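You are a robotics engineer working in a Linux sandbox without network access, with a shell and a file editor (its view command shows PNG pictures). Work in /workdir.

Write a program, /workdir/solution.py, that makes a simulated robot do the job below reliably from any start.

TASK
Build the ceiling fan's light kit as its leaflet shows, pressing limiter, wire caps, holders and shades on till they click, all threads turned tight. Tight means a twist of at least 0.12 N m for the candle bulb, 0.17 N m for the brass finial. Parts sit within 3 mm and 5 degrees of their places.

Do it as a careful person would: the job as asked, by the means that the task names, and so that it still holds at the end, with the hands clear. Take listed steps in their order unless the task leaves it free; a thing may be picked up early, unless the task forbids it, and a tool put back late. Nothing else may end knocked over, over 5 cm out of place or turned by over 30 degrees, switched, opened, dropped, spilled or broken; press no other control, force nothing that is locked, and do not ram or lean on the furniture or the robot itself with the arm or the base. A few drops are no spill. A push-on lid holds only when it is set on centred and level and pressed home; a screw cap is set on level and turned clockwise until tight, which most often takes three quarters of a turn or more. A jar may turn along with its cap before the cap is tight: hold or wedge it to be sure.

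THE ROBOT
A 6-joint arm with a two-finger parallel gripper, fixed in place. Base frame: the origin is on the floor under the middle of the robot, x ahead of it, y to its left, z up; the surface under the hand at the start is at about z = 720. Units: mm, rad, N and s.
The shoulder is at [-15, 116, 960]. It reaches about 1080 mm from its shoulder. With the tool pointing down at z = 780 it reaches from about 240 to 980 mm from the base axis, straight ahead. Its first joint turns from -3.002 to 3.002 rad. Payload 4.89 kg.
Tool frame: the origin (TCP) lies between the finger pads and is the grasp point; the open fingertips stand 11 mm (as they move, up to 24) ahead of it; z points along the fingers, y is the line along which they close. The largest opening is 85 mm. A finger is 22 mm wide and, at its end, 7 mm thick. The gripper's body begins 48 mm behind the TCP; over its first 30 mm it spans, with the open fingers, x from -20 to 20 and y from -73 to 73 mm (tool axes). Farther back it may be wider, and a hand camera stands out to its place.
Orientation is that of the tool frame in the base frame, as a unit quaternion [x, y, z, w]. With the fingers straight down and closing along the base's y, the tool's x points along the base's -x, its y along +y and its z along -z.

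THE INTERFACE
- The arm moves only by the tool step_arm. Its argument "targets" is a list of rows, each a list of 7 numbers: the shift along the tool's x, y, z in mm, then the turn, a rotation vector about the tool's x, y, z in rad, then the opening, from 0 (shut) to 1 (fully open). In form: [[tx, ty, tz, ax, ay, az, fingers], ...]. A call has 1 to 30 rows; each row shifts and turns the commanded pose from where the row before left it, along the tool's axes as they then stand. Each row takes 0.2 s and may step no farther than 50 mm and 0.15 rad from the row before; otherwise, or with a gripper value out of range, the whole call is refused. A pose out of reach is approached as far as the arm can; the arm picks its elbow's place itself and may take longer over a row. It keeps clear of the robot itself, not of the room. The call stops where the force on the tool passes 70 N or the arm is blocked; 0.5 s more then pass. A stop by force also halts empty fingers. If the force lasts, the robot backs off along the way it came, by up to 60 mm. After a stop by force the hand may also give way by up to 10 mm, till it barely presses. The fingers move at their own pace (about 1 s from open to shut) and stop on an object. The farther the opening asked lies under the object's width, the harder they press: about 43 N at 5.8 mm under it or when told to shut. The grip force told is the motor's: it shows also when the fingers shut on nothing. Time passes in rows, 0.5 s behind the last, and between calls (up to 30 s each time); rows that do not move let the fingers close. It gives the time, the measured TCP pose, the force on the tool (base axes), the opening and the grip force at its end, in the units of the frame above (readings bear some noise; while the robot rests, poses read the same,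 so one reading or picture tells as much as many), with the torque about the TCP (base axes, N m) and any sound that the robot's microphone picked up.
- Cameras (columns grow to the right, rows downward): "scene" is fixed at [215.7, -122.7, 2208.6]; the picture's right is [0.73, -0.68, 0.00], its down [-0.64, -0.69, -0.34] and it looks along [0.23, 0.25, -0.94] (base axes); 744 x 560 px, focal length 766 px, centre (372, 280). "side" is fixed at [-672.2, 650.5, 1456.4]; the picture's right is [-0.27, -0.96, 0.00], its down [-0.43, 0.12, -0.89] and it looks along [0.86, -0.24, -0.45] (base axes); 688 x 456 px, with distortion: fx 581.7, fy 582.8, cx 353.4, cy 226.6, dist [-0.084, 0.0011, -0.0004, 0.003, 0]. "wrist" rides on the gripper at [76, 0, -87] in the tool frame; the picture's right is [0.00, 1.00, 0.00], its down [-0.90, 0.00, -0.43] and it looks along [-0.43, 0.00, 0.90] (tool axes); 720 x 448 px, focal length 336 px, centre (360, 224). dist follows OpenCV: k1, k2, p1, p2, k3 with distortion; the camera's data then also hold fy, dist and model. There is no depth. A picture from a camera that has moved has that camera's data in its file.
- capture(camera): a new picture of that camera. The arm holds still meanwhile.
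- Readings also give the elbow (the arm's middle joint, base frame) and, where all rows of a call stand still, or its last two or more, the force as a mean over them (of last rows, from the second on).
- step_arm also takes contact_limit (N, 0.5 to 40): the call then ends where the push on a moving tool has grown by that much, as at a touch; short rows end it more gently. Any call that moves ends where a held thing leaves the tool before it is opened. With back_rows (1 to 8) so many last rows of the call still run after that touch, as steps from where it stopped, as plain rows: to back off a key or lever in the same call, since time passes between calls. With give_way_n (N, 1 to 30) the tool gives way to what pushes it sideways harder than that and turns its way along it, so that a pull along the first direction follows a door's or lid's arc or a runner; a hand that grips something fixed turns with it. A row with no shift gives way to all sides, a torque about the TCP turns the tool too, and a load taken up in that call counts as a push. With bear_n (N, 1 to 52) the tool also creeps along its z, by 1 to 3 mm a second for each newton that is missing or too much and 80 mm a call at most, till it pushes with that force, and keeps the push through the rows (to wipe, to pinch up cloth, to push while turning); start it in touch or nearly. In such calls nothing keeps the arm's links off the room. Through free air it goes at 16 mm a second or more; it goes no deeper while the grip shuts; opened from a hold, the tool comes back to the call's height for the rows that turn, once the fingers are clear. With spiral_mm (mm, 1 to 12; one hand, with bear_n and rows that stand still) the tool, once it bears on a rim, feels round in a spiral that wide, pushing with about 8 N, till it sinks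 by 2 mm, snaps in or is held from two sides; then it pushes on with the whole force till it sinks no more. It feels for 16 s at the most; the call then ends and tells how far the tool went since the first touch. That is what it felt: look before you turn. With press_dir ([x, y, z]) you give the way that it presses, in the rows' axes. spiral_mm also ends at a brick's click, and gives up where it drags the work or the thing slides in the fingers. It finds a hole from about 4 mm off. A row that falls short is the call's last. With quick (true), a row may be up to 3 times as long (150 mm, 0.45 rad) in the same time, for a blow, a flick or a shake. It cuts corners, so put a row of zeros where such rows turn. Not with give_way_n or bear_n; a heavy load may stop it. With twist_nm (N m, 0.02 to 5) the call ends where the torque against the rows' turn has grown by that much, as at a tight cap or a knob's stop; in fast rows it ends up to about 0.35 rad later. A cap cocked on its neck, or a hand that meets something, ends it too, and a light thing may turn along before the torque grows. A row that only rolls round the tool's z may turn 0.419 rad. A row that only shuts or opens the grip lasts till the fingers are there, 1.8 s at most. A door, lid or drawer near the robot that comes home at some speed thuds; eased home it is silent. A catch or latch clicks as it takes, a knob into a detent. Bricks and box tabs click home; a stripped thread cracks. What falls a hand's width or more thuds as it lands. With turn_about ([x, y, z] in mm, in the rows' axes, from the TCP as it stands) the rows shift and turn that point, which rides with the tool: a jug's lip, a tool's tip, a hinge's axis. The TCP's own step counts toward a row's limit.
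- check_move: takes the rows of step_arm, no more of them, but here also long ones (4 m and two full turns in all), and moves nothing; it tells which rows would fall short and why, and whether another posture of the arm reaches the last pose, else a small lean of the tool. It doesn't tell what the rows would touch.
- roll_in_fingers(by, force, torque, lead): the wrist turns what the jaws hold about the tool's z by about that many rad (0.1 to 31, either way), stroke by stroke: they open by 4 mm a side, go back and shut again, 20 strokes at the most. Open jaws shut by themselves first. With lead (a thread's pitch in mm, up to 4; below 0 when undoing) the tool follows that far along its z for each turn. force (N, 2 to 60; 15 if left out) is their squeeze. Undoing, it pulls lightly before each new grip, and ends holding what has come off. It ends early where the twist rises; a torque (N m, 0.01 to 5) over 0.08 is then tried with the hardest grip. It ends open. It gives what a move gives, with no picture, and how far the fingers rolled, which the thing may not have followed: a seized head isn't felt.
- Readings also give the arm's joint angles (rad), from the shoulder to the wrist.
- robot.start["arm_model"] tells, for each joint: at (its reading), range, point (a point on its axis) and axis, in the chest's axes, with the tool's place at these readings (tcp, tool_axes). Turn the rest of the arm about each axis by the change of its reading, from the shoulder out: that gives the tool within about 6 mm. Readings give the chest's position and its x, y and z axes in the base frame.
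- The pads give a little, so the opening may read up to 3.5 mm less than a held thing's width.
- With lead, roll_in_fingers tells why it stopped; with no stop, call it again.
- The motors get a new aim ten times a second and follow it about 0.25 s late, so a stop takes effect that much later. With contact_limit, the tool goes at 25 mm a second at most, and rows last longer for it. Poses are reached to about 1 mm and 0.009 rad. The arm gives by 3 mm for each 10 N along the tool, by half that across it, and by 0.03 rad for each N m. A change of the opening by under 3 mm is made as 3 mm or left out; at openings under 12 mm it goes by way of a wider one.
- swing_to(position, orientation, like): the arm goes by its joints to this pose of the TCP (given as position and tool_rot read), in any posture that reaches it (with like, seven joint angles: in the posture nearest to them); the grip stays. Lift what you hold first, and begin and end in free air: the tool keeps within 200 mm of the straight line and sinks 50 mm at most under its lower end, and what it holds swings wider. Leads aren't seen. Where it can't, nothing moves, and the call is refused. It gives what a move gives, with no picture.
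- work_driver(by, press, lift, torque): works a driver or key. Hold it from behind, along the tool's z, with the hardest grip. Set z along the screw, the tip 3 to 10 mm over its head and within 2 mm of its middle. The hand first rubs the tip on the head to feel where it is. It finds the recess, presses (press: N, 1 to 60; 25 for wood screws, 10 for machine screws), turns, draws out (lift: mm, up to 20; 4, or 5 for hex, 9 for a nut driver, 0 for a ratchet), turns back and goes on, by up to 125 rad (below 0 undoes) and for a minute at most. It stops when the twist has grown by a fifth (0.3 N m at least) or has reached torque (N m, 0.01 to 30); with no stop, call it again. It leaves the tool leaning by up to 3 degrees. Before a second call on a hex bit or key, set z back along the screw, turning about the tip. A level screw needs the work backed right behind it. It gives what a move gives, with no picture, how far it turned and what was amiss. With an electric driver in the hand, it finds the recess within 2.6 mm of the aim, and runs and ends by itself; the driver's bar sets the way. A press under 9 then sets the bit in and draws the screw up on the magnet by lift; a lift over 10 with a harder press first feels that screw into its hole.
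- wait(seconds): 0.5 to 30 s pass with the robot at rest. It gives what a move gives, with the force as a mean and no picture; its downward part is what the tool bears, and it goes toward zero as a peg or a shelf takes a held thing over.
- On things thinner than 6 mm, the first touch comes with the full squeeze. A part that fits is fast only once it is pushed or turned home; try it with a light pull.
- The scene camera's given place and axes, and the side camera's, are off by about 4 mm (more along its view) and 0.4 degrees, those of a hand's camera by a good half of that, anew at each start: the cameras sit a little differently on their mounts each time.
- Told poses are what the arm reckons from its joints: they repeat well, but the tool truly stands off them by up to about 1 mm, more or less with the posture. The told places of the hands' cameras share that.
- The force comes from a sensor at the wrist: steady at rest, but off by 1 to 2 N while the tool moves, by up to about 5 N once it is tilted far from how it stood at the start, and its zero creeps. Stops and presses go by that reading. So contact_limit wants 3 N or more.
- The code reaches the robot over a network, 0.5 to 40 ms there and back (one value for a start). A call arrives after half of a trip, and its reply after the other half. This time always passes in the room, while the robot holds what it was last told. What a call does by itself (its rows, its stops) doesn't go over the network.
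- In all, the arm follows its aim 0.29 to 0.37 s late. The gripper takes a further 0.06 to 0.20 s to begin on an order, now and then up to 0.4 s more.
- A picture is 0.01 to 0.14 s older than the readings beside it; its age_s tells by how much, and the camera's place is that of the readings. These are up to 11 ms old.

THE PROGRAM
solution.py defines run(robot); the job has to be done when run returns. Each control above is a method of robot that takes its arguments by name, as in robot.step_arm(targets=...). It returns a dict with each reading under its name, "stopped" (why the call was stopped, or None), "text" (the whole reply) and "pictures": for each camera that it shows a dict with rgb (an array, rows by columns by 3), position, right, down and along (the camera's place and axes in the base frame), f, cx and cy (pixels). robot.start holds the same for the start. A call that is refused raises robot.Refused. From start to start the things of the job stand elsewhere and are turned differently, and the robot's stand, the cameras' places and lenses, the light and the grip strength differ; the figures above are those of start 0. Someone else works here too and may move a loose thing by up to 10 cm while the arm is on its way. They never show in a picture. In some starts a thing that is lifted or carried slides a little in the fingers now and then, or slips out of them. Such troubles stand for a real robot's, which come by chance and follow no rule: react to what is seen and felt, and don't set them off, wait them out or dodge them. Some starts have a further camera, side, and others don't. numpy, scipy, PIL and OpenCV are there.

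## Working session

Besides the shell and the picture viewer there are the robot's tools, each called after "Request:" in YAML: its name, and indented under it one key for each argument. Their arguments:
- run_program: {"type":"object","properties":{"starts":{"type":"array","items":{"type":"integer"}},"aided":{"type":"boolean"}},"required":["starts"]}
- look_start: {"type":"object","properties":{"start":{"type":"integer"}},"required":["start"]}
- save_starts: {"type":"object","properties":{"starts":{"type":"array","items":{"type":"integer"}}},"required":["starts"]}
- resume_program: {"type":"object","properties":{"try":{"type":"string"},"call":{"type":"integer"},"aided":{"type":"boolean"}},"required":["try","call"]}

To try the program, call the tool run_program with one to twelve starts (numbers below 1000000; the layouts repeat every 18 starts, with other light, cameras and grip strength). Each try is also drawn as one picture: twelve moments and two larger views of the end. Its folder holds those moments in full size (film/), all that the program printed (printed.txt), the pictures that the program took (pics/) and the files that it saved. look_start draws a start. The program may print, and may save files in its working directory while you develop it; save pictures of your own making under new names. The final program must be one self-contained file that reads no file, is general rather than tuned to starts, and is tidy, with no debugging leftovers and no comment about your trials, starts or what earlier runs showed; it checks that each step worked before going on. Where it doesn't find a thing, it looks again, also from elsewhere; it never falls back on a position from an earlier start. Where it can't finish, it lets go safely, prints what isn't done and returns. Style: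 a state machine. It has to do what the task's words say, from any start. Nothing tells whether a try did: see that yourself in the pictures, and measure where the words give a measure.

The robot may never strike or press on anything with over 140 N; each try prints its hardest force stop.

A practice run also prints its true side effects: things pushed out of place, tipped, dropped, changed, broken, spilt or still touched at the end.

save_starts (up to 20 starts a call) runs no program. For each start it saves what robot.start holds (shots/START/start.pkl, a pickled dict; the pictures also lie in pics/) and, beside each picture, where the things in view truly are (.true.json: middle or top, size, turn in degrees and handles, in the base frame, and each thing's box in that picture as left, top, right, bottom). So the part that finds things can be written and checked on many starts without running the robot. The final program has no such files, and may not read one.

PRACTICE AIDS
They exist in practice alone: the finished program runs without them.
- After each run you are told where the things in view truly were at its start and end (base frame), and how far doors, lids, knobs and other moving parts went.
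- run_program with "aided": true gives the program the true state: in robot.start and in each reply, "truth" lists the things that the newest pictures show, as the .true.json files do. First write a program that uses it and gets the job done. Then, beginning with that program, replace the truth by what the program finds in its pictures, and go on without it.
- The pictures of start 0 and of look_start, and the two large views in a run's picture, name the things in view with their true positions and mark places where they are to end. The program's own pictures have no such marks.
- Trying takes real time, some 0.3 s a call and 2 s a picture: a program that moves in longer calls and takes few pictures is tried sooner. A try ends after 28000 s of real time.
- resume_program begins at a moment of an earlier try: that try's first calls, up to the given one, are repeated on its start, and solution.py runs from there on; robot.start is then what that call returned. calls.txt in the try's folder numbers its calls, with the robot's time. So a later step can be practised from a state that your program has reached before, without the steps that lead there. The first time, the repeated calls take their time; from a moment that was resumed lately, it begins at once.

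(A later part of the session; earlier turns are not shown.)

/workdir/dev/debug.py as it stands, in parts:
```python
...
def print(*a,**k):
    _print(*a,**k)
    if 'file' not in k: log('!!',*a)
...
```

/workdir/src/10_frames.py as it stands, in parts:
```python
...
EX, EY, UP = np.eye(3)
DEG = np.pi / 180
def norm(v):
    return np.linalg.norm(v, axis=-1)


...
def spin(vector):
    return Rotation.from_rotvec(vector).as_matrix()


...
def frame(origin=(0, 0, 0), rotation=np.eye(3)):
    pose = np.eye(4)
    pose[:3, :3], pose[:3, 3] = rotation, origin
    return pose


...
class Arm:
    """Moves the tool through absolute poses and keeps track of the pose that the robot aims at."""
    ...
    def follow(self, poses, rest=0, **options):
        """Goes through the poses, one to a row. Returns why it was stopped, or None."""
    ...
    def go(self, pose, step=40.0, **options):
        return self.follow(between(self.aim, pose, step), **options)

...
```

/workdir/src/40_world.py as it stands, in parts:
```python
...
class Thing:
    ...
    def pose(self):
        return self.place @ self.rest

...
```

```bash
cd /workdir; cat runs/036_start6/log.txt | sed -E 's/ +/ /g' | cut -c1-130
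```

```text
in z 829.8 [ 0.8 -0.3] [0.2, 0.1, -0.1] [-0.02, 0.07, 0.03] 57.6 [([477.0, 214.0, 812.0], 0, 142.0)] 
0 z 828.3 [ 0.6 -0.2] [0.4, -0.2, 0.0] [0.02, 0.07, 0.03] 57.6 [([477.0, 214.0, 811.0], 0, 142.0)] 
1 z 827.6 [ 0.4 -0.5] [-6.9, -1.9, 9.0] [-0.01, 0.06, -0.04] 57.2 
2 z 827.1 [ 0. -0.7] [-0.9, -0.1, 2.5] [-0.02, 0.07, 0.02] 56.8 [([475.0, 214.0, 810.0], 4, 145.0)] 
3 z 826.3 [-0.3 -0.5] [-0.6, -0.2, 3.2] [0.01, 0.06, 0.02] 56.8 
4 z 826.3 [-0.3 -0.5] [-0.6, -0.5, 3.5] [0.06, 0.05, 0.02] 56.8 [([475.0, 214.0, 809.0], 5, 145.0)] 
5 z 825.8 [-0.3 -0.5] [-1.0, -0.3, 5.3] [0.03, 0.04, 0.01] 56.8 
6 z 825.1 [ 0. -0.5] [-1.4, -0.4, 7.4] [0.03, 0.05, 0.0] 56.8 [([475.0, 214.0, 808.0], 5, 145.0)] 
7 z 824.8 [ 0. -0.5] [-1.8, -0.6, 8.4] [0.03, 0.06, 0.01] 56.8 
8 z 821.8 [ 0. -0.2] [0.0, -0.4, 4.2] [0.09, 0.06, 0.03] 56.8 [([476.0, 214.0, 805.0], 4, 145.0)] 
9 z 821.0 [-0.1 -0.6] [-0.7, -0.3, 4.4] [0.03, 0.04, 0.05] 56.8 
10 z 820.3 [-0.1 -0.3] [1.2, -1.5, 4.4] [0.01, 0.03, 0.04] 56.8 [([476.0, 214.0, 803.0], 5, 145.0)] 
11 z 819.6 [-0.1 -0.3] [-1.2, 1.5, 7.2] [0.01, 0.05, 0.01] 56.8 
12 z 819.6 [-0.2 -0.3] [-2.1, -0.8, 9.6] [0.02, 0.07, 0.0] 56.8 [([475.0, 214.0, 803.0], 5, 145.0)] 
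13 z 819.6 [-0.3 -0.2] [-0.3, -1.9, 11.4] [0.0, 0.02, -0.03] 56.8 
14 z 819.4 [-0.4 -0.3] [0.7, 0.9, 13.8] [-0.01, -0.02, -0.01] 56.8 [([475.0, 214.0, 802.0], 5, 145.0)] 
15 z 819.1 [-0.5 -0.3] [-1.6, -2.0, 16.1] [-0.04, -0.05, -0.07] 56.8 
16 z 818.7 [-0.6 -0.6] [-2.6, 1.7, 16.4] [0.03, -0.01, -0.1] 56.8 [([475.0, 214.0, 802.0], 7, 145.0)] 
17 z 818.6 [-0.7 -0.5] [-2.2, -2.1, 19.1] [0.02, -0.06, -0.09] 56.8 
18 z 817.8 [-0.8 -0.7] [-1.8, 0.6, 20.1] [-0.05, -0.04, -0.17] 56.8 [([475.0, 214.0, 801.0], 8, 145.0)] 
19 z 817.8 [-0.8 -0.7] [-1.3, 0.9, 21.8] [0.02, -0.02, -0.18] 56.8 
20 z 817.6 [-0.9 -0.7] [-2.0, 0.8, 24.0] [0.0, 0.0, -0.18] 56.8 [([475.0, 214.0, 801.0], 9, 145.0)] 
21 z 816.1 [-1.5 -0.8] [-3.5, 0.0, 22.9] [0.1, -0.09, -0.23] 56.8 
22 z 815.9 [-1.5 -0.8] [-3.8, -2.2, 24.4] [0.04, -0.05, -0.22] 56.8 [([475.0, 214.0, 800.0], 11, 145.0)] 
23 z 815.8 [-1.5 -0.8] [-2.8, 0.6, 26.4] [0.06, 0.03, -0.19] 56.8 
24 z 815.7 [-1.5 -0.8] [-1.1, -1.2, 28.6] [0.13, -0.02, -0.19] 56.8 [([475.0, 214.0, 800.0], 11, 145.0)] 
25 z 815.3 [-1.4 -0.8] [-1.2, -1.1, 30.2] [0.12, 0.09, -0.18] 56.8 
26 z 814.2 [-1.2 -0.6] [-1.1, -1.1, 30.4] [0.16, 0.04, -0.17] 56.4 [([475.0, 214.0, 800.0], 12, 145.0)] 
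27 z 813.9 [-1.2 -0.6] [0.2, 2.0, 30.7] [0.17, 0.04, -0.19] 56.4 
28 z 813.0 [-1.7 -0.7] [0.4, 2.1, 31.7] [0.11, 0.04, -0.17] 56.4 [([475.0, 214.0, 800.0], 12, 145.0)] 
29 z 811.0 [-1.5 -0.7] [0.1, -0.5, 28.3] [0.15, 0.1, -0.2] 56.4 
30 z 810.9 [-1.5 -0.8] [-0.6, -0.9, 31.3] [0.15, 0.11, -0.17] 56.4 [([475.0, 214.0, 800.0], 12, 145.0)] 
31 z 805.6 [-1.8 -0.8] [1.5, -0.5, 22.5] [0.17, 0.19, -0.24] 56.4 
32 z 805.6 [-1.8 -0.8] [0.6, -0.9, 24.9] [0.12, 0.16, -0.23] 56.4 [([474.0, 214.0, 800.0], 13, 146.0)] 
33 z 805.6 [-1.8 -0.8] [-2.8, 0.2, 28.5] [0.07, 0.19, -0.16] 56.4 
end z 805.6 [-1.8 -0.8] [-2.8, 0.2, 28.5] [0.07, 0.19, -0.16] 56.4 [([474.0, 214.0, 800.0], 13, 146.0)] 
```

```bash
cd /workdir && cat > dev/e37.py <<'E'

def run(robot):
    np.set_printoptions(precision=2,suppress=True,linewidth=200)
    arm=Arm(robot); arm.width=0; out=open('log.txt','w'); P0=arm.pose
    def tr(): return [(t['centre'],t['tilt'],t['yaw']) for t in robot.capture(camera='wrist')['truth'] if t['name']=='shade holder' and norm(np.array(t['centre'][:2])-P0[:2,3])<30]
    def at(z,dx=0,dy=0,yaw=0): return frame((P0[0,3]+dx,P0[1,3]+dy,z),spin(UP*yaw*DEG)@P0[:3,:3])
    arm.go(at(834),step=3,contact_limit=4)
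    for yaw in (0,-7,-15,-22,-30,-37,-45,-60,-90,30,60):
        arm.go(at(832,yaw=yaw),rest=1); r=robot.wait(seconds=1); F0=np.array(r['force']); T0=np.array(r['wrist_torque'])
        for z in np.arange(830,815,-0.6):
            arm.follow([at(z,yaw=yaw)])
            if arm.reading['force'][2]-F0[2]>3.5: break
        r=robot.wait(seconds=1)
        print(yaw,'z %.1f'%arm.pose[2,3],(arm.pose[:2,3]-P0[:2,3]).round(1),r['force']-F0,r['wrist_torque']-T0,r['opening'],tr(),file=out,flush=True)
        arm.go(at(832,yaw=yaw),rest=1)
E
cat src/10_frames.py dev/e37.py > solution.py
```

```text
(no output)
```

Request:
resume_program:
  try: "033_start6"
  call: 332
  aided: true

```text
start 6: the program ran to its end; ended at 984 s after 145 calls; force stops 0; side effects: lk holder2 is still touched; picture: runs/037_start6/film.png
truly, at the start (base frame, mm): fan light fitter middle [588.0, 208.0, 791.0], turned -48.0 degrees; hub cover middle [885.0, 99.0, 747.0], turned -139.0 degrees; shade holder middle [801.0, 45.0, 730.0], turned 47.0 degrees; candle bulb middle [905.0, -5.0, 738.0], turned 45.0 degrees; glass shade middle [383.0, 520.0, 768.0], turned -53.0 degrees; shade holder middle [607.0, 15.0, 730.0], turned -50.0 degrees; candle bulb middle [811.0, 217.0, 738.0], turned -36.0 degrees; glass shade middle [532.0, 435.0, 768.0], turned 26.0 degrees; shade holder middle [930.0, -119.0, 730.0], turned -156.0 degrees; candle bulb middle [730.0, -93.0, 738.0], turned -29.0 degrees; glass shade middle [366.0, 278.0, 768.0], turned -34.0 degrees; shade holder middle [815.0, -208.0, 730.0], turned 142.0 degrees; candle bulb middle [895.0, -263.0, 738.0], turned 119.0 degrees; glass shade middle [200.0, 409.0, 768.0], turned -44.0 degrees; wire cap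 middle [698.0, 85.0, 727.0], turned -66.0 degrees; wire cap middle [755.0, 309.0, 727.0], turned 141.0 degrees
truly, at the end (base frame, mm): fan light fitter middle [588.0, 208.0, 791.0], turned -49.0 degrees; hub cover middle [588.0, 209.0, 821.0], turned -134.0 degrees; shade holder middle [595.0, 320.0, 796.0], turned 86.0 degrees; candle bulb middle [905.0, -5.0, 738.0], turned 45.0 degrees; glass shade middle [383.0, 520.0, 768.0], turned -53.0 degrees; shade holder middle [700.0, 201.0, 796.0], turned -81.0 degrees; candle bulb middle [811.0, 217.0, 738.0], turned -36.0 degrees; glass shade middle [532.0, 435.0, 768.0], turned 26.0 degrees; shade holder middle [476.0, 214.0, 814.0], turned -154.0 degrees; candle bulb middle [730.0, -93.0, 738.0], turned -29.0 degrees; glass shade middle [366.0, 278.0, 768.0], turned -34.0 degrees; shade holder middle [581.0, 97.0, 796.0], turned -1.0 degrees; candle bulb middle [895.0, -263.0, 738.0], turned 119.0 degrees; glass shade middle [200.0, 409.0, 768.0], turned -44.0 degrees; brass finial middle [588.0, 208.0, 865.0], turned 87.0 degrees; bulb holder middle [775.0, -45.0, 730.0], turned -45.0 degrees
```

```bash
cd /workdir; cat runs/037_start6/log.txt | sed -E 's/ +/ /g' | cut -c1-130
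```

```text
0 z 827.4 [0.2 0. ] [-0.2 -0.2 -0.1] [ 0.06 -0.1 0. ] 56.8 [([476.0, 215.0, 811.0], 7, 145.0)]
-7 z 826.0 [-0.3 0. ] [-2.6 0.5 5. ] [ 0.07 -0.03 -0.01] 56.8 [([475.0, 215.0, 809.0], 7, 138.0)]
-15 z 826.0 [-0.5 0. ] [ 1. -1.4 5.4] [ 0.12 -0.07 0. ] 56.8 [([475.0, 215.0, 809.0], 7, 131.0)]
-22 z 827.2 [-0.4 0. ] [-3.1 1.9 4. ] [-0.05 0.01 -0.02] 56.8 [([475.0, 215.0, 810.0], 7, 123.0)]
-30 z 826.3 [-0.2 -0.1] [-3.9 1.5 3.7] [-0.04 -0.06 0.01] 56.8 [([475.0, 215.0, 809.0], 7, 116.0)]
-37 z 827.2 [-0.3 0.1] [-4.1 1.6 5.9] [-0.05 -0.04 0. ] 56.8 [([475.0, 215.0, 810.0], 8, 109.0)]
-45 z 825.9 [-0.4 -0.2] [-0.5 -0.3 4.2] [ 0.04 -0.03 0. ] 56.8 [([475.0, 215.0, 809.0], 8, 101.0)]
-60 z 826.4 [-0.5 0. ] [-3.2 0.7 4.7] [ 0.03 -0.02 0.01] 56.8 [([476.0, 216.0, 809.0], 7, 86.0)]
-90 z 825.9 [-0.1 0.2] [-1.9 0.7 4.7] [-0.08 -0.04 -0.01] 56.8 [([476.0, 216.0, 809.0], 7, 56.0)]
30 z 826.4 [ 0.2 -0.5] [-1.9 -3.6 5.3] [ 0.08 -0.03 0.02] 56.8 [([476.0, 214.0, 809.0], 7, 176.0)]
60 z 826.0 [ 0.1 -0.1] [ 0.1 -0.2 5.1] [-0.01 0.09 0.01] 56.8 [([476.0, 214.0, 809.0], 8, -154.0)]
```

```bash
cd /workdir && wc -l src/* && cat build.sh
```

```text
  220 src/10_frames.py
  165 src/20_shapes.py
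  184 src/25_kit.py
  205 src/30_vision.py
  132 src/35_search.py
  172 src/40_world.py
  284 src/50_planner.py
  204 src/60_operator.py
  328 src/70_job.py
 1894 total
#!/bin/bash
# build.sh            -> final program
# build.sh dev [state.pkl] [extra.py] -> with logging (and a saved state to resume from)
cd /workdir; cat src/*.py > solution.py
if [ "$1" = dev ]; then
  cat dev/debug.py >> solution.py
  if [ -n "$2" ] && [ "$2" != - ]; then python3 -c "
import sys,re; f=sys.argv[1]; print('RESUME='+repr(open(f,'rb').read())); print('RESUME_CALL='+re.search(r'state_(\d+)',f).group(1))" $2 >> solution.py; fi
  if [ -n "$3" ]; then cat $3 >> solution.py; fi
fi
python3 -m py_compile solution.py && wc -l solution.py
```

```bash
cd /workdir && cat src/10_frames.py src/20_shapes.py src/25_kit.py
```

```text
"""Builds the light kit of a ceiling fan in the order of its leaflet.

All things are found and measured with the wrist camera, by fitting shape models to the edges in its
pictures. Lengths are in mm, angles in rad, and poses are 4 x 4 matrices in the base frame.
"""
import functools
import itertools
from dataclasses import dataclass, field

import cv2
import numpy as np
from scipy import ndimage
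from scipy.spatial.transform import Rotation


class Setback(Exception):
    """A step did not work; the state machine decides how to go on."""


# ---------------------------------------------------------------------------------------------- frames

EX, EY, UP = np.eye(3)
DEG = np.pi / 180


def norm(v):
    return np.linalg.norm(v, axis=-1)


def unit(v):
    v = np.asarray(v, float)
    return v / np.maximum(norm(v), 1e-9)[..., None]


def heading(angle):
    return np.array([np.cos(angle), np.sin(angle), 0.0])


def bearing(v):
    return np.arctan2(v[1], v[0])


def spin(vector):
    return Rotation.from_rotvec(vector).as_matrix()


def axes(z, x):
    """The rotation with this z axis whose x axis lies nearest to x."""
    z = unit(z)
    x = unit(x - z * (x @ z))
    return np.column_stack([x, np.cross(z, x), z])


def frame(origin=(0, 0, 0), rotation=np.eye(3)):
    pose = np.eye(4)
    pose[:3, :3], pose[:3, 3] = rotation, origin
    return pose


def inverse(pose):
    return frame(-pose[:3, :3].T @ pose[:3, 3], pose[:3, :3].T)


def apply(pose, points):
    return points @ pose[:3, :3].T + pose[:3, 3]


def shifted(pose, by):
    return frame(pose[:3, 3] + by, pose[:3, :3])


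def yawed(angle, origin=(0, 0, 0)):
    return frame(origin, spin(UP * angle))


def nudged(pose, change):
    """The pose after a shift and a turn about its own origin, both along the outer axes."""
    return frame(pose[:3, 3] + change[:3], spin(change[3:]) @ pose[:3, :3])


def difference(pose, other):
    """The change that nudges the one pose into the other."""
    turn = Rotation.from_matrix(other[:3, :3] @ pose[:3, :3].T).as_rotvec()
    return np.concatenate([other[:3, 3] - pose[:3, 3], turn])


def between(pose, other, step, turn_step=0.14):
    """Evenly spaced poses after the one, up to the other."""
    change = difference(pose, other)
    count = int(max(norm(change[:3]) / step, norm(change[3:]) / turn_step)) + 1
    return [nudged(pose, change * k / count) for k in range(1, count + 1)]


def all_round(count):
    return np.arange(count) * 2 * np.pi / count


def angle_between(a, b):
    return np.arccos(np.clip(unit(a) @ unit(b), -1, 1))


# ------------------------------------------------------------------------------------------ kinematics

SHOULDER = np.array([60.0, 0.0, 960.0])
UPPER_ARM, FOREARM, SIDE_STEP, WRIST, HAND = 425.0, 392.0, 134.0, 100.0, 242.1
NEAREST = 280.0
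JOINT_LOW = np.array([-2.9, -1.6, 0.16, -1.08, 0.35, -2.98])
JOINT_HIGH = np.array([2.9, 1.9, 2.8, 4.69, 2.79, 2.98])


def arm_plane(swing):
    """The outward and the sideward direction of the arm at this angle of its first joint."""
    zero = np.zeros_like(swing)
    return np.stack([np.cos(swing), np.sin(swing), zero], -1), np.stack([-np.sin(swing), np.cos(swing), zero], -1)


def pitched(out, angle):
    return np.sin(angle)[..., None] * out + np.cos(angle)[..., None] * UP


def tool_at(joints):
    swing, lift, elbow, pitch, yaw, roll = joints
    out, side = arm_plane(swing)
    link = lift + elbow - pitch + np.pi / 2
    z = pitched(out, link + np.pi / 2) * np.sin(yaw) + side * np.cos(yaw)
    back = -pitched(out, link)
    end = SHOULDER + UPPER_ARM * pitched(out, lift) + FOREARM * pitched(out, lift + elbow) + SIDE_STEP * side
    return frame(end - WRIST * back + HAND * z, axes(z, back * np.cos(roll) + np.cross(z, back) * np.sin(roll)))


def solve_arm(tools):
    """Joint angles for a stack of tool poses, whether they can be taken, and balls (centre, radius) round the links."""
    tools = np.asarray(tools)
    x, z = tools[:, :3, 0], tools[:, :3, 2]
    centre = tools[:, :3, 3] - HAND * z - SHOULDER
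    radius = norm(centre[:, :2])
    swing = np.arctan2(centre[:, 1], centre[:, 0]) - np.arcsin(SIDE_STEP / np.maximum(radius, SIDE_STEP))
    out, side = arm_plane(swing)
    link = np.arctan2((z * out).sum(1), z[:, 2]) % (2 * np.pi) - np.pi / 2
    along = pitched(out, link)
    end = centre - WRIST * along
    far, high = (end * out).sum(1), end[:, 2]
    cosine = (far ** 2 + high ** 2 - UPPER_ARM ** 2 - FOREARM ** 2) / (2 * UPPER_ARM * FOREARM)
    elbow = np.arccos(np.clip(cosine, -1, 1))
    lift = np.arctan2(far, high) - np.arctan2(FOREARM * np.sin(elbow), UPPER_ARM + FOREARM * np.cos(elbow))
    roll = np.arctan2((x * np.cross(z, -along)).sum(1), -(x * along).sum(1))
    yaw = np.arccos(np.clip((z * side).sum(1), -1, 1))
    joints = np.stack([swing, lift, elbow, lift + elbow + np.pi / 2 - link, yaw, roll], -1)
    possible = (radius > NEAREST) & ((joints > JOINT_LOW) & (joints < JOINT_HIGH)).all(1)
    knee, first = UPPER_ARM * pitched(out, lift), end - SIDE_STEP * side
    balls = [knee + (first - knee) * share for share in (0.0, 0.2, 0.4, 0.55, 0.7, 0.85)]
    balls += [knee + 138 * side] + [first + side * k for k in (-20, 25, 75)]
    balls += [end + along * k for k in (-25, 10, 50)] + [centre + z * k for k in (-25, 10, 50, 85)]
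    radii = np.array([65, 52, 48, 46, 46, 46, 65] + [48] * 9 + [44], float)
    return joints, possible, np.stack(balls, 1) + SHOULDER, radii


def outward(pose):
    return unit((pose[:3, 3] - SHOULDER) * (1, 1, 0))


FULL_OPENING = 85.0


def tip_ahead(opening):
    """How far the fingertips stand ahead of the TCP; they swing forward as they close."""
    return np.sqrt(57.3 ** 2 - (opening / 2 - 5.7) ** 2) - 32.9


# ------------------------------------------------------------------------------------------ arm driver

def tool_pose(reading):
    return frame(reading["position"], Rotation.from_quat(reading["tool_rot"]).as_matrix())


class Arm:
    """Moves the tool through absolute poses and keeps track of the pose that the robot aims at."""

    def __init__(self, robot):
        self.robot = robot
        self.reading = robot.start
        self.pose = self.aim = tool_pose(robot.start)
        self.width = min(robot.start["opening"], FULL_OPENING)
        self.clicks = 0

    @property
    def opening(self):
        return self.reading["opening"]

    def take(self, reading, yielded):
        self.reading, self.pose = reading, tool_pose(reading)
        heard = reading["text"].partition("heard")[2].partition("\n")[0]
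        self.clicks += heard.count("snap") + heard.count("click") - heard.count("pop")
        error = difference(self.aim, self.pose)
        error[:3] *= 1.0 if yielded or norm(error[:3]) > 1.6 else 0.25
        error[3:] *= 1.0 if norm(error[3:]) > 0.016 else 0.1
        self.aim = nudged(self.aim, error)

    def follow(self, poses, rest=0, **options):
        """Goes through the poses, one to a row. Returns why it was stopped, or None."""
        poses = list(poses)
        poses += [poses[-1] if poses else self.aim] * rest
        for first in range(0, len(poses), 30):
            rows = []
            for pose in poses[first:first + 30]:
                change = difference(np.eye(4), inverse(self.aim) @ pose)
                rows.append([float(value) for value in change] + [self.width / FULL_OPENING])
                self.aim = pose
            reading = self.robot.step_arm(targets=rows, **options)
            self.take(reading, bool(reading["stopped"]) or "bear_n" in options)
            if reading["stopped"]:
                return reading["stopped"]
        return None

    def go(self, pose, step=40.0, **options):
        return self.follow(between(self.aim, pose, step), **options)

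    def grip(self, width):
        self.width = float(np.clip(width, 0, FULL_OPENING))
        self.follow([self.aim])


# ---------------------------------------------------------------------------------------------- shapes

class Lathe:
    """A solid of revolution round z. Its profile (r, z) runs with the material on the left."""

    MARGIN = 40

    def __init__(self, profile, creases=()):
        self.profile = np.array(profile, float)
        self.start, self.run = self.profile[:-1], np.diff(self.profile, axis=0)
        self.normals = unit(self.run[:, ::-1] * (1, -1))
        self.creases = creases
        wide, self.low, high = self.profile[:, 0].max(), self.profile[:, 1].min(), self.profile[:, 1].max()
        self.centre, self.half = UP * (self.low + high) / 2, np.array([wide, wide, (high - self.low) / 2])
        self.radius = norm(self.half[1:])
        solid = np.zeros((int(2 * (high - self.low + 2 * self.MARGIN)), int(2 * (wide + self.MARGIN))), np.uint8)
        corners = (self.profile - (0, self.low - self.MARGIN)) * 2
        cv2.fillPoly(solid, [np.round(corners * 16).astype(np.int32)], 1, shift=4)
        self.gaps = (ndimage.distance_transform_edt(solid == 0) - ndimage.distance_transform_edt(solid)) / 2

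    def edges(self, eye, spacing):
        """Points on the creases and outlines that face the eye, and their tangents."""
        points, tangents = [np.zeros((0, 3))], [np.zeros((0, 3))]
        for k, (r, z) in enumerate(self.start):
            if r > 0:
                turn = np.linspace(0, 2 * np.pi, max(8, int(2 * np.pi * r / spacing)), endpoint=False)
                out, tangent = arm_plane(turn)
                facing = np.column_stack([out @ eye - r, np.full(len(turn), eye[2] - z)]) @ self.normals[[k - 1, k]].T > 0
                keep = facing.any(1) if k in self.creases else facing[:, 0] != facing[:, 1]
                points.append(out[keep] * r + UP * z)
                tangents.append(tangent[keep])
            (dr, dz), (nr, nz) = self.run[k], self.normals[k]
            cosine = (r - nz * (eye[2] - z) / nr) / max(norm(eye[:2]), 1e-6) if nr > 0.05 else 2
            if abs(cosine) < 1:
                count = max(1, int(np.hypot(dr, dz) / spacing))
                for side in (-1, 1):
                    out = heading(bearing(eye) + side * np.arccos(cosine))
                    line = out * dr + UP * dz
                    points.append(out * r + UP * z + np.outer((np.arange(count) + 0.5) / count, line))
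                    tangents.append(np.tile(unit(line), (count, 1)))
        return np.concatenate(points), np.concatenate(tangents)

    def first_hit(self, eye, rays):
        """The share of each ray after which it meets the surface (infinite if it does not)."""
        (r, z), (dr, dz) = self.start.T, self.run.T
        dz = np.where(np.abs(dz) < 0.02, 0.02, dz)
        slope, climb = dr / dz, rays[:, 2:]
        at_eye = r + slope * (eye[2] - z)
        a = (rays[:, :2] ** 2).sum(1, keepdims=True) - (slope * climb) ** 2
        b = (rays[:, :2] @ eye[:2])[:, None] - at_eye * slope * climb
        square = b * b - a * (eye[:2] @ eye[:2] - at_eye ** 2)
        root = np.sqrt(np.maximum(square, 0))
        shares = (-b + np.stack([root, -root])) / np.where(np.abs(a) < 1e-9, 1e-9, a)
        along = (eye[2] + shares * climb - z) / dz
        real = (square > 0) & (along >= 0) & (along <= 1) & (shares > 0)
        return np.where(real, shares, np.inf).min((0, 2))

    def distance(self, points):
        place = np.stack([points[:, 2] - self.low + self.MARGIN, norm(points[:, :2])], -1) * 2
        cell = np.clip(np.round(place), 0, np.array(self.gaps.shape) - 1).astype(int)
        beyond = np.maximum(norm(place - cell) - 1, 0) / 2
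        return self.gaps[cell[:, 0], cell[:, 1]] + 0.7 * beyond

    def skin(self, spacing):
        """Points all over the surface."""
        rings = []
        for start, run in zip(self.start, self.run):
            for r, z in np.linspace(start, start + run, int(norm(run) / spacing) + 1, endpoint=False):
                turn = np.linspace(0, 2 * np.pi, int(2 * np.pi * r / spacing) + 1, endpoint=False)
                rings.append(arm_plane(turn)[0] * r + UP * z)
        return np.concatenate(rings)


class Box:
    """A block between two corners."""

    def __init__(self, corner, opposite):
        self.centre = (np.array(corner, float) + opposite) / 2
        self.half = np.abs(np.array(opposite, float) - corner) / 2
        self.radius = norm(self.half)

    def edges(self, eye, spacing):
        points, tangents = [np.zeros((0, 3))], [np.zeros((0, 3))]
        eye = eye - self.centre
        for axis, first, second in itertools.product(range(3), (-1, 1), (-1, 1)):
            signs = np.roll([0, first, second], axis)
            if (signs * eye > self.half).any():
                count = max(1, int(2 * self.half[axis] / spacing))
                shares = np.outer((np.arange(count) + 0.5) * 2 / count - 1, np.eye(3)[axis])
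                points.append(self.centre + (signs + shares) * self.half)
                tangents.append(np.tile(np.eye(3)[axis], (count, 1)))
        return np.concatenate(points), np.concatenate(tangents)

    def first_hit(self, eye, rays):
        rays = np.where(np.abs(rays) < 1e-9, 1e-9, rays)
        shares = np.stack([self.centre - self.half - eye, self.centre + self.half - eye])[:, None] / rays
        enter, leave = shares.min(0).max(1), shares.max(0).min(1)
        return np.where((enter < leave) & (enter > 0), enter, np.inf)

    def distance(self, points):
        beyond = np.abs(points - self.centre) - self.half
        return norm(np.maximum(beyond, 0)) + np.minimum(beyond.max(1), 0)

    def skin(self, spacing):
        grid = np.array(list(itertools.product(*(np.linspace(-1, 1, int(2 * half / spacing) + 2) for half in self.half))))
        return self.centre + grid[np.abs(grid).max(1) == 1] * self.half


@dataclass(eq=False)
class Piece:
    """A shape at its place in a model. Only traced pieces are matched with the edges of a picture."""
    shape: object
    pose: np.ndarray = field(default_factory=frame)
    traced: bool = True


def untraced(corner, opposite):
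    return Piece(Box(corner, opposite), traced=False)


def placed(pieces, pose):
    return [Piece(piece.shape, pose @ piece.pose, piece.traced) for piece in pieces]


def corners(piece):
    return apply(piece.pose, piece.shape.centre + piece.shape.half * list(itertools.product((-1, 1), repeat=3)))


def skin(pieces, spacing):
    return np.concatenate([apply(piece.pose, piece.shape.skin(spacing)) for piece in pieces])


def beam(start, end, depth, width, across=EX):
    """An untraced block from one point to another."""
    line = np.subtract(end, start)
    block = Box((-width / 2, -depth / 2, 0), (width / 2, depth / 2, norm(line)))
    return Piece(block, frame(start, axes(line, across)), False)


def first_hits(pieces, eye, rays):
    """The share of each ray from the eye after which it meets one of the pieces."""
    shares, directions = np.full(len(rays), np.inf), unit(rays)
    for piece in pieces:
        centre = apply(piece.pose, piece.shape.centre) - eye
        near = centre @ centre - np.maximum(directions @ centre, 0) ** 2 < piece.shape.radius ** 2
        if near.any():
            rotation = piece.pose[:3, :3]
            hits = piece.shape.first_hit((eye - piece.pose[:3, 3]) @ rotation, rays[near] @ rotation)
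            shares[near] = np.minimum(shares[near], hits)
    return shares


def distances(pieces, points, within):
    """How far each point lies from the nearest piece, looking no farther than within."""
    gaps = np.zeros(len(points)) + within
    low, high = points.min(0), points.max(0)
    for piece in pieces:
        centre = apply(piece.pose, piece.shape.centre)
        if norm(centre - np.clip(centre, low, high)) < piece.shape.radius + gaps.max():
            near = ((points - centre) ** 2).sum(1) < (piece.shape.radius + np.maximum(gaps, 0)) ** 2
            if near.any():
                gaps[near] = np.minimum(gaps[near], piece.shape.distance(apply(inverse(piece.pose), points[near])))
    return gaps


# --------------------------------------------------------------------------------------------- the kit

def turned(profile, *creases):
    return [Piece(Lathe(profile, creases))]


def lying(tilt, middle, height):
    """The pose of a part on its side, whose axis passes over the origin at this height."""
    rotation = spin(EY * tilt * DEG)
    return frame(UP * height - rotation[:, 2] * middle, rotation)


SOCKETS = [np.array([x, y, 0.0]) for x, y in ((79.2, 79.2), (-79.2, 79.2), (-79.2, -79.2), (79.2, -79.2))]
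POSTS = [np.array([-20.0, y, 0.0]) for y in (-19, 19)]
RACK_HOLES = [EX * x for x in (-81, -27, 27, 81)]


def fitter_model():
    base = Lathe([(0, 0), (78, 0), (78, 9), (70, 24), (55, 37), (38, 45), (38, 66), (0, 66)])
    pieces = [Piece(base, traced=False)]
    pieces += turned([(0, 70.5), (49.4, 70.5), (49.4, 73.5), (0, 73.5)], 2)
    pieces += turned([(0, 73.5), (4, 73.5), (4, 141.5), (3, 142.5), (0, 142.5)])
    for corner, opposite in (((13, -15), (15.1, 15)), ((34.9, -15), (37, 15)),
                             ((15.1, -15), (34.9, -12.9)), ((15.1, 12.9), (34.9, 15))):
        pieces.append(Piece(Box((*corner, 73.5), (*opposite, 79.3))))
    post = turned([(0, 73.5), (5.9, 73.5), (5.9, 75.3), (2.2, 75.3), (2.2, 86.5), (0, 86.5)], 2)
    socket = turned([(0, 62.5), (19, 62.5), (19, 65.5), (10.86, 65.5), (10.86, 95.7), (9.6, 97.7), (7.65, 97.7),
                     (7.65, 82), (0, 82)], 2, 3, 6)
    for place in POSTS:
        pieces += placed(post, frame(place))
    for place in SOCKETS:
        pieces += placed(socket, frame(place))
        course = [unit(place) * r + UP * z for r, z in ((38, 56), (62, 56), (88, 34), (108, 38), (112, 62))]
        pieces += [beam(a, b, 12, 11, np.cross(UP, place)) for a, b in zip(course, course[1:])]
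    return pieces


def rack_model():
    hole = turned([(6.6, 20), (6.6, 19.9), (6.7, 19.9), (6.7, 20), (6.6, 20)], 0)
    return [Piece(Box((-105, -24, 0), (105, 24, 20)))] + [placed(hole, frame(place))[0] for place in RACK_HOLES]


def leaflet_model():
    return [Piece(Box((-210, -1, 0), (210, 1, 297)), frame((0, -92, 3), spin(-EX * 32 * DEG))),
            untraced((-210, -95, 0), (210, 95, 3)), untraced((-170, 25, 0), (170, 45, 170))]


@dataclass
class Grip:
    """How a part is taken: its width, the place on its axis, and the least height of the pads over the table. A part
    on its side goes straight to its seat at one of the leans; to be shifted, it is taken by one of the holds
    (width, place, angle between the pads and its axis)."""
    width: float
    place: float
    floor: float
    leans: tuple = ()
    holds: tuple = ()


@dataclass
class Mount:
    """Where a part goes on the fitter, and its heights there: as it enters, as it comes to rest, and when home. It is
    brought to somewhat over its entry, and may bind somewhat over its rest."""
    places: list
    entry: float
    rest: float
    home: float
    over: float = 8.0
    binds: float = 3.5

    @property
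    def clear(self):
        """How far over its rest the part is clear of the fitter."""
        return self.entry + self.over - self.rest


@dataclass
class Snap:
    """A part that is pressed on: the opening and the height on the part at which the fingertips press, whether it
    can be pressed while it is held, and how far the fingertips keep off its middle, away from the hub."""
    opening: float
    top: float
    held: bool
    aside: float = 0.0


@dataclass
class Thread:
    """A part that is screwed on, with the height on the part down to which the fingers take it."""
    pitch: float
    torque: float
    tips: float


@dataclass(eq=False)
class Kind:
    """A kind of thing. It is sought by its colour and its outline over one level, turned in so many steps; each find
    is then tried in all its rests and so many ways round."""
    name: str
    pieces: list
    colour: str
    level: float
    steps: int = 1
    ways: int = 1
    rests: tuple = (np.eye(4),)
    grip: Grip = None
    mount: Mount = None
    fixing: object = None

    def __post_init__(self):
        box = np.concatenate([corners(piece) for piece in self.pieces])
        self.middle = (box.min(0) + box.max(0)) / 2
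        self.outline = skin(self.pieces, np.ptp(box, axis=0).max() / 8)
        self.count = len(self.mount.places) if self.mount else 1
        self.round = len(self.pieces) == 1 and isinstance(self.pieces[0].shape, Lathe)


LEAFLET = Kind("leaflet", leaflet_model(), "pale", 2, steps=72, ways=2)
FITTER = Kind("fitter", fitter_model(), "pale", 64, steps=60, ways=4)
RACK = Kind("rack", rack_model(), "wood", 15, steps=48)
LIMITER = Kind(
    "limiter", [Piece(Box((-9, -12, 1.2), (9, 12, 20))), untraced((-7.8, -10.8, 0), (7.8, 10.8, 1.2))], "blue", 10, ways=7,
    grip=Grip(24, 15, 9), mount=Mount([EX * 25], 79.3, 75, 73.5, binds=2.1), fixing=Snap(0, 20, True, aside=3.5))
CAP = Kind(
    "wire cap", turned([(0, 11), (3.8, 11), (3.8, 0), (7.5, 0), (6, 22), (0, 22)], 2, 3, 4),
    "orange", 7, ways=10, rests=(lying(96.3, 11, 6.9), np.eye(4)),
    grip=Grip(14, 16.5, 1.5, (52, 44, 36), ((14.5, 11, 0), (22.3, 11, 90), (14, 18, 0), (14.8, 3, 0))),
    mount=Mount(POSTS, 86.5, 77, 75.3), fixing=Snap(0, 22, False, aside=1.5))
COVER = Kind(
    "cover", turned([(47, 0), (41, 32), (12, 44), (12, 54), (4.67, 54), (4.67, 43), (39, 30), (44.5, 0), (47, 0)],
                    0, 1, 3, 4), "pale", 28,
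    grip=Grip(24, 49, 44.8), mount=Mount([np.zeros(3)], 99.5, 73.5, 73.5, over=47))
FINIAL = Kind(
    "finial", turned([(0, 15), (5.2, 15), (5.2, 0), (8.2, 0), (12.05, 2.83), (12.05, 18.07), (5.8, 21.54), (8.1, 28.15),
                      (2.93, 34.5), (0, 34.5)], 2, 4, 5, 7, 8),
    "brass", 12, ways=10, rests=(lying(90, 14, 12), np.eye(4)),
    grip=Grip(24, 15, 2.5, (52, 44, 35, 26), ((24, 13, 0), (34.5, 17.2, 90), (24, 20, 0), (24, 5, 0))),
    mount=Mount([np.zeros(3)], 142.5, 135.5, 127.5), fixing=Thread(1.25, 0.17, 4.5))
HOLDER = Kind(
    "holder", turned([(11.57, 0), (29.5, 0), (29.05, 20), (27.3, 20), (27.3, 4), (11.57, 4), (11.57, 0)], 1, 2, 3, 5),
    "pale", 16,
    grip=Grip(58.5, 13, 6), mount=Mount(SOCKETS, 97.7, 67, 65.5, binds=18), fixing=Snap(49, 20, True))
BULB = Kind(
    "bulb", turned([(0, -2.5), (5.3, 0), (5.3, 18.95), (7.19, 18.95), (16.12, 34.87), (17.51, 46.38), (16.51, 58.37),
                    (11.94, 74.59), (5.95, 87.46), (2, 92.4), (0, 92.4)]),
    "pale", 17, steps=24, ways=2, rests=(lying(94.9, 46.4, 17.1),),
    grip=Grip(34.5, 46.4, 2.5, (44, 52, 35, 26), ((34.5, 46.4, 0), (10.6, 6, 0))),
    mount=Mount(SOCKETS, 99, 90.3, 82.8), fixing=Thread(2.5, 0.12, 35.7))
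SHADE = Kind(
    "shade", turned([(20.7, 0), (24.6, 0), (24.6, 12), (26, 19), (36, 36.6), (39, 48), (47, 89), (54, 96), (49.85, 96),
                     (43, 89), (35, 48), (32, 37.5), (22, 19.5), (20.7, 12), (20.7, 0)], 0, 1, 7, 8), "pale", 92,
    grip=Grip(6, 70, 0), mount=Mount(SOCKETS, 85.5, 71, 69.5, over=95, binds=19), fixing=Snap(85, 94.7, False))

SEARCH_ORDER = (LEAFLET, FITTER, SHADE, RACK, COVER, HOLDER, BULB, FINIAL, CAP, LIMITER)
BUILD_ORDER = (LIMITER, CAP, COVER, FINIAL, HOLDER, BULB, SHADE)
IN_RACK = frame(UP * 5.5)


# -------------------------------------------------------------------------------------------- the hand

def finger_model(opening):
    """The fingers and the palm in the tool frame."""
    tip, half = tip_ahead(opening), opening / 2
    knuckle = (0, 55 + opening * 0.1, -63 - opening * 0.28)
    finger = [untraced((-11.5, half + 0.3, tip - 39), (11.5, half + 8, tip + 0.5)),
              untraced((-9, half + 6, tip - 40), (9, half + 14, tip - 5)),
              beam((0, half + 6, tip - 30), (0, half + 22, tip - 56), 22, 30),
              beam((0, half + 6, tip - 37), (0, 13, -78), 17, 40),
              beam((0, half + 25, tip - 48), knuckle, 18, 30)]
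    return finger + placed(finger, yawed(np.pi)) + [untraced((-21, -35, -80), (21, 35, -47))]


HAND_BODY = [untraced((62, -13, -112), (92, 13, -82)), beam((35, 0, -122), (68, 0, -105), 26, 12),
             untraced((-54, -22, -117), (-30, 22, -81)), untraced((-32, -45, -100), (32, 45, -78)),
             *turned([(0, -160), (38, -160), (38, -95), (0, -95)])]


@functools.lru_cache(maxsize=None)
def hand_skin(opening):
    """Points all over the hand, and the margin that each keeps from other things."""
    points = np.concatenate([skin(finger_model(opening), 9), skin(HAND_BODY, 15)])
    return points, 0.5 + 0.05 * norm(points - UP * tip_ahead(opening))
```

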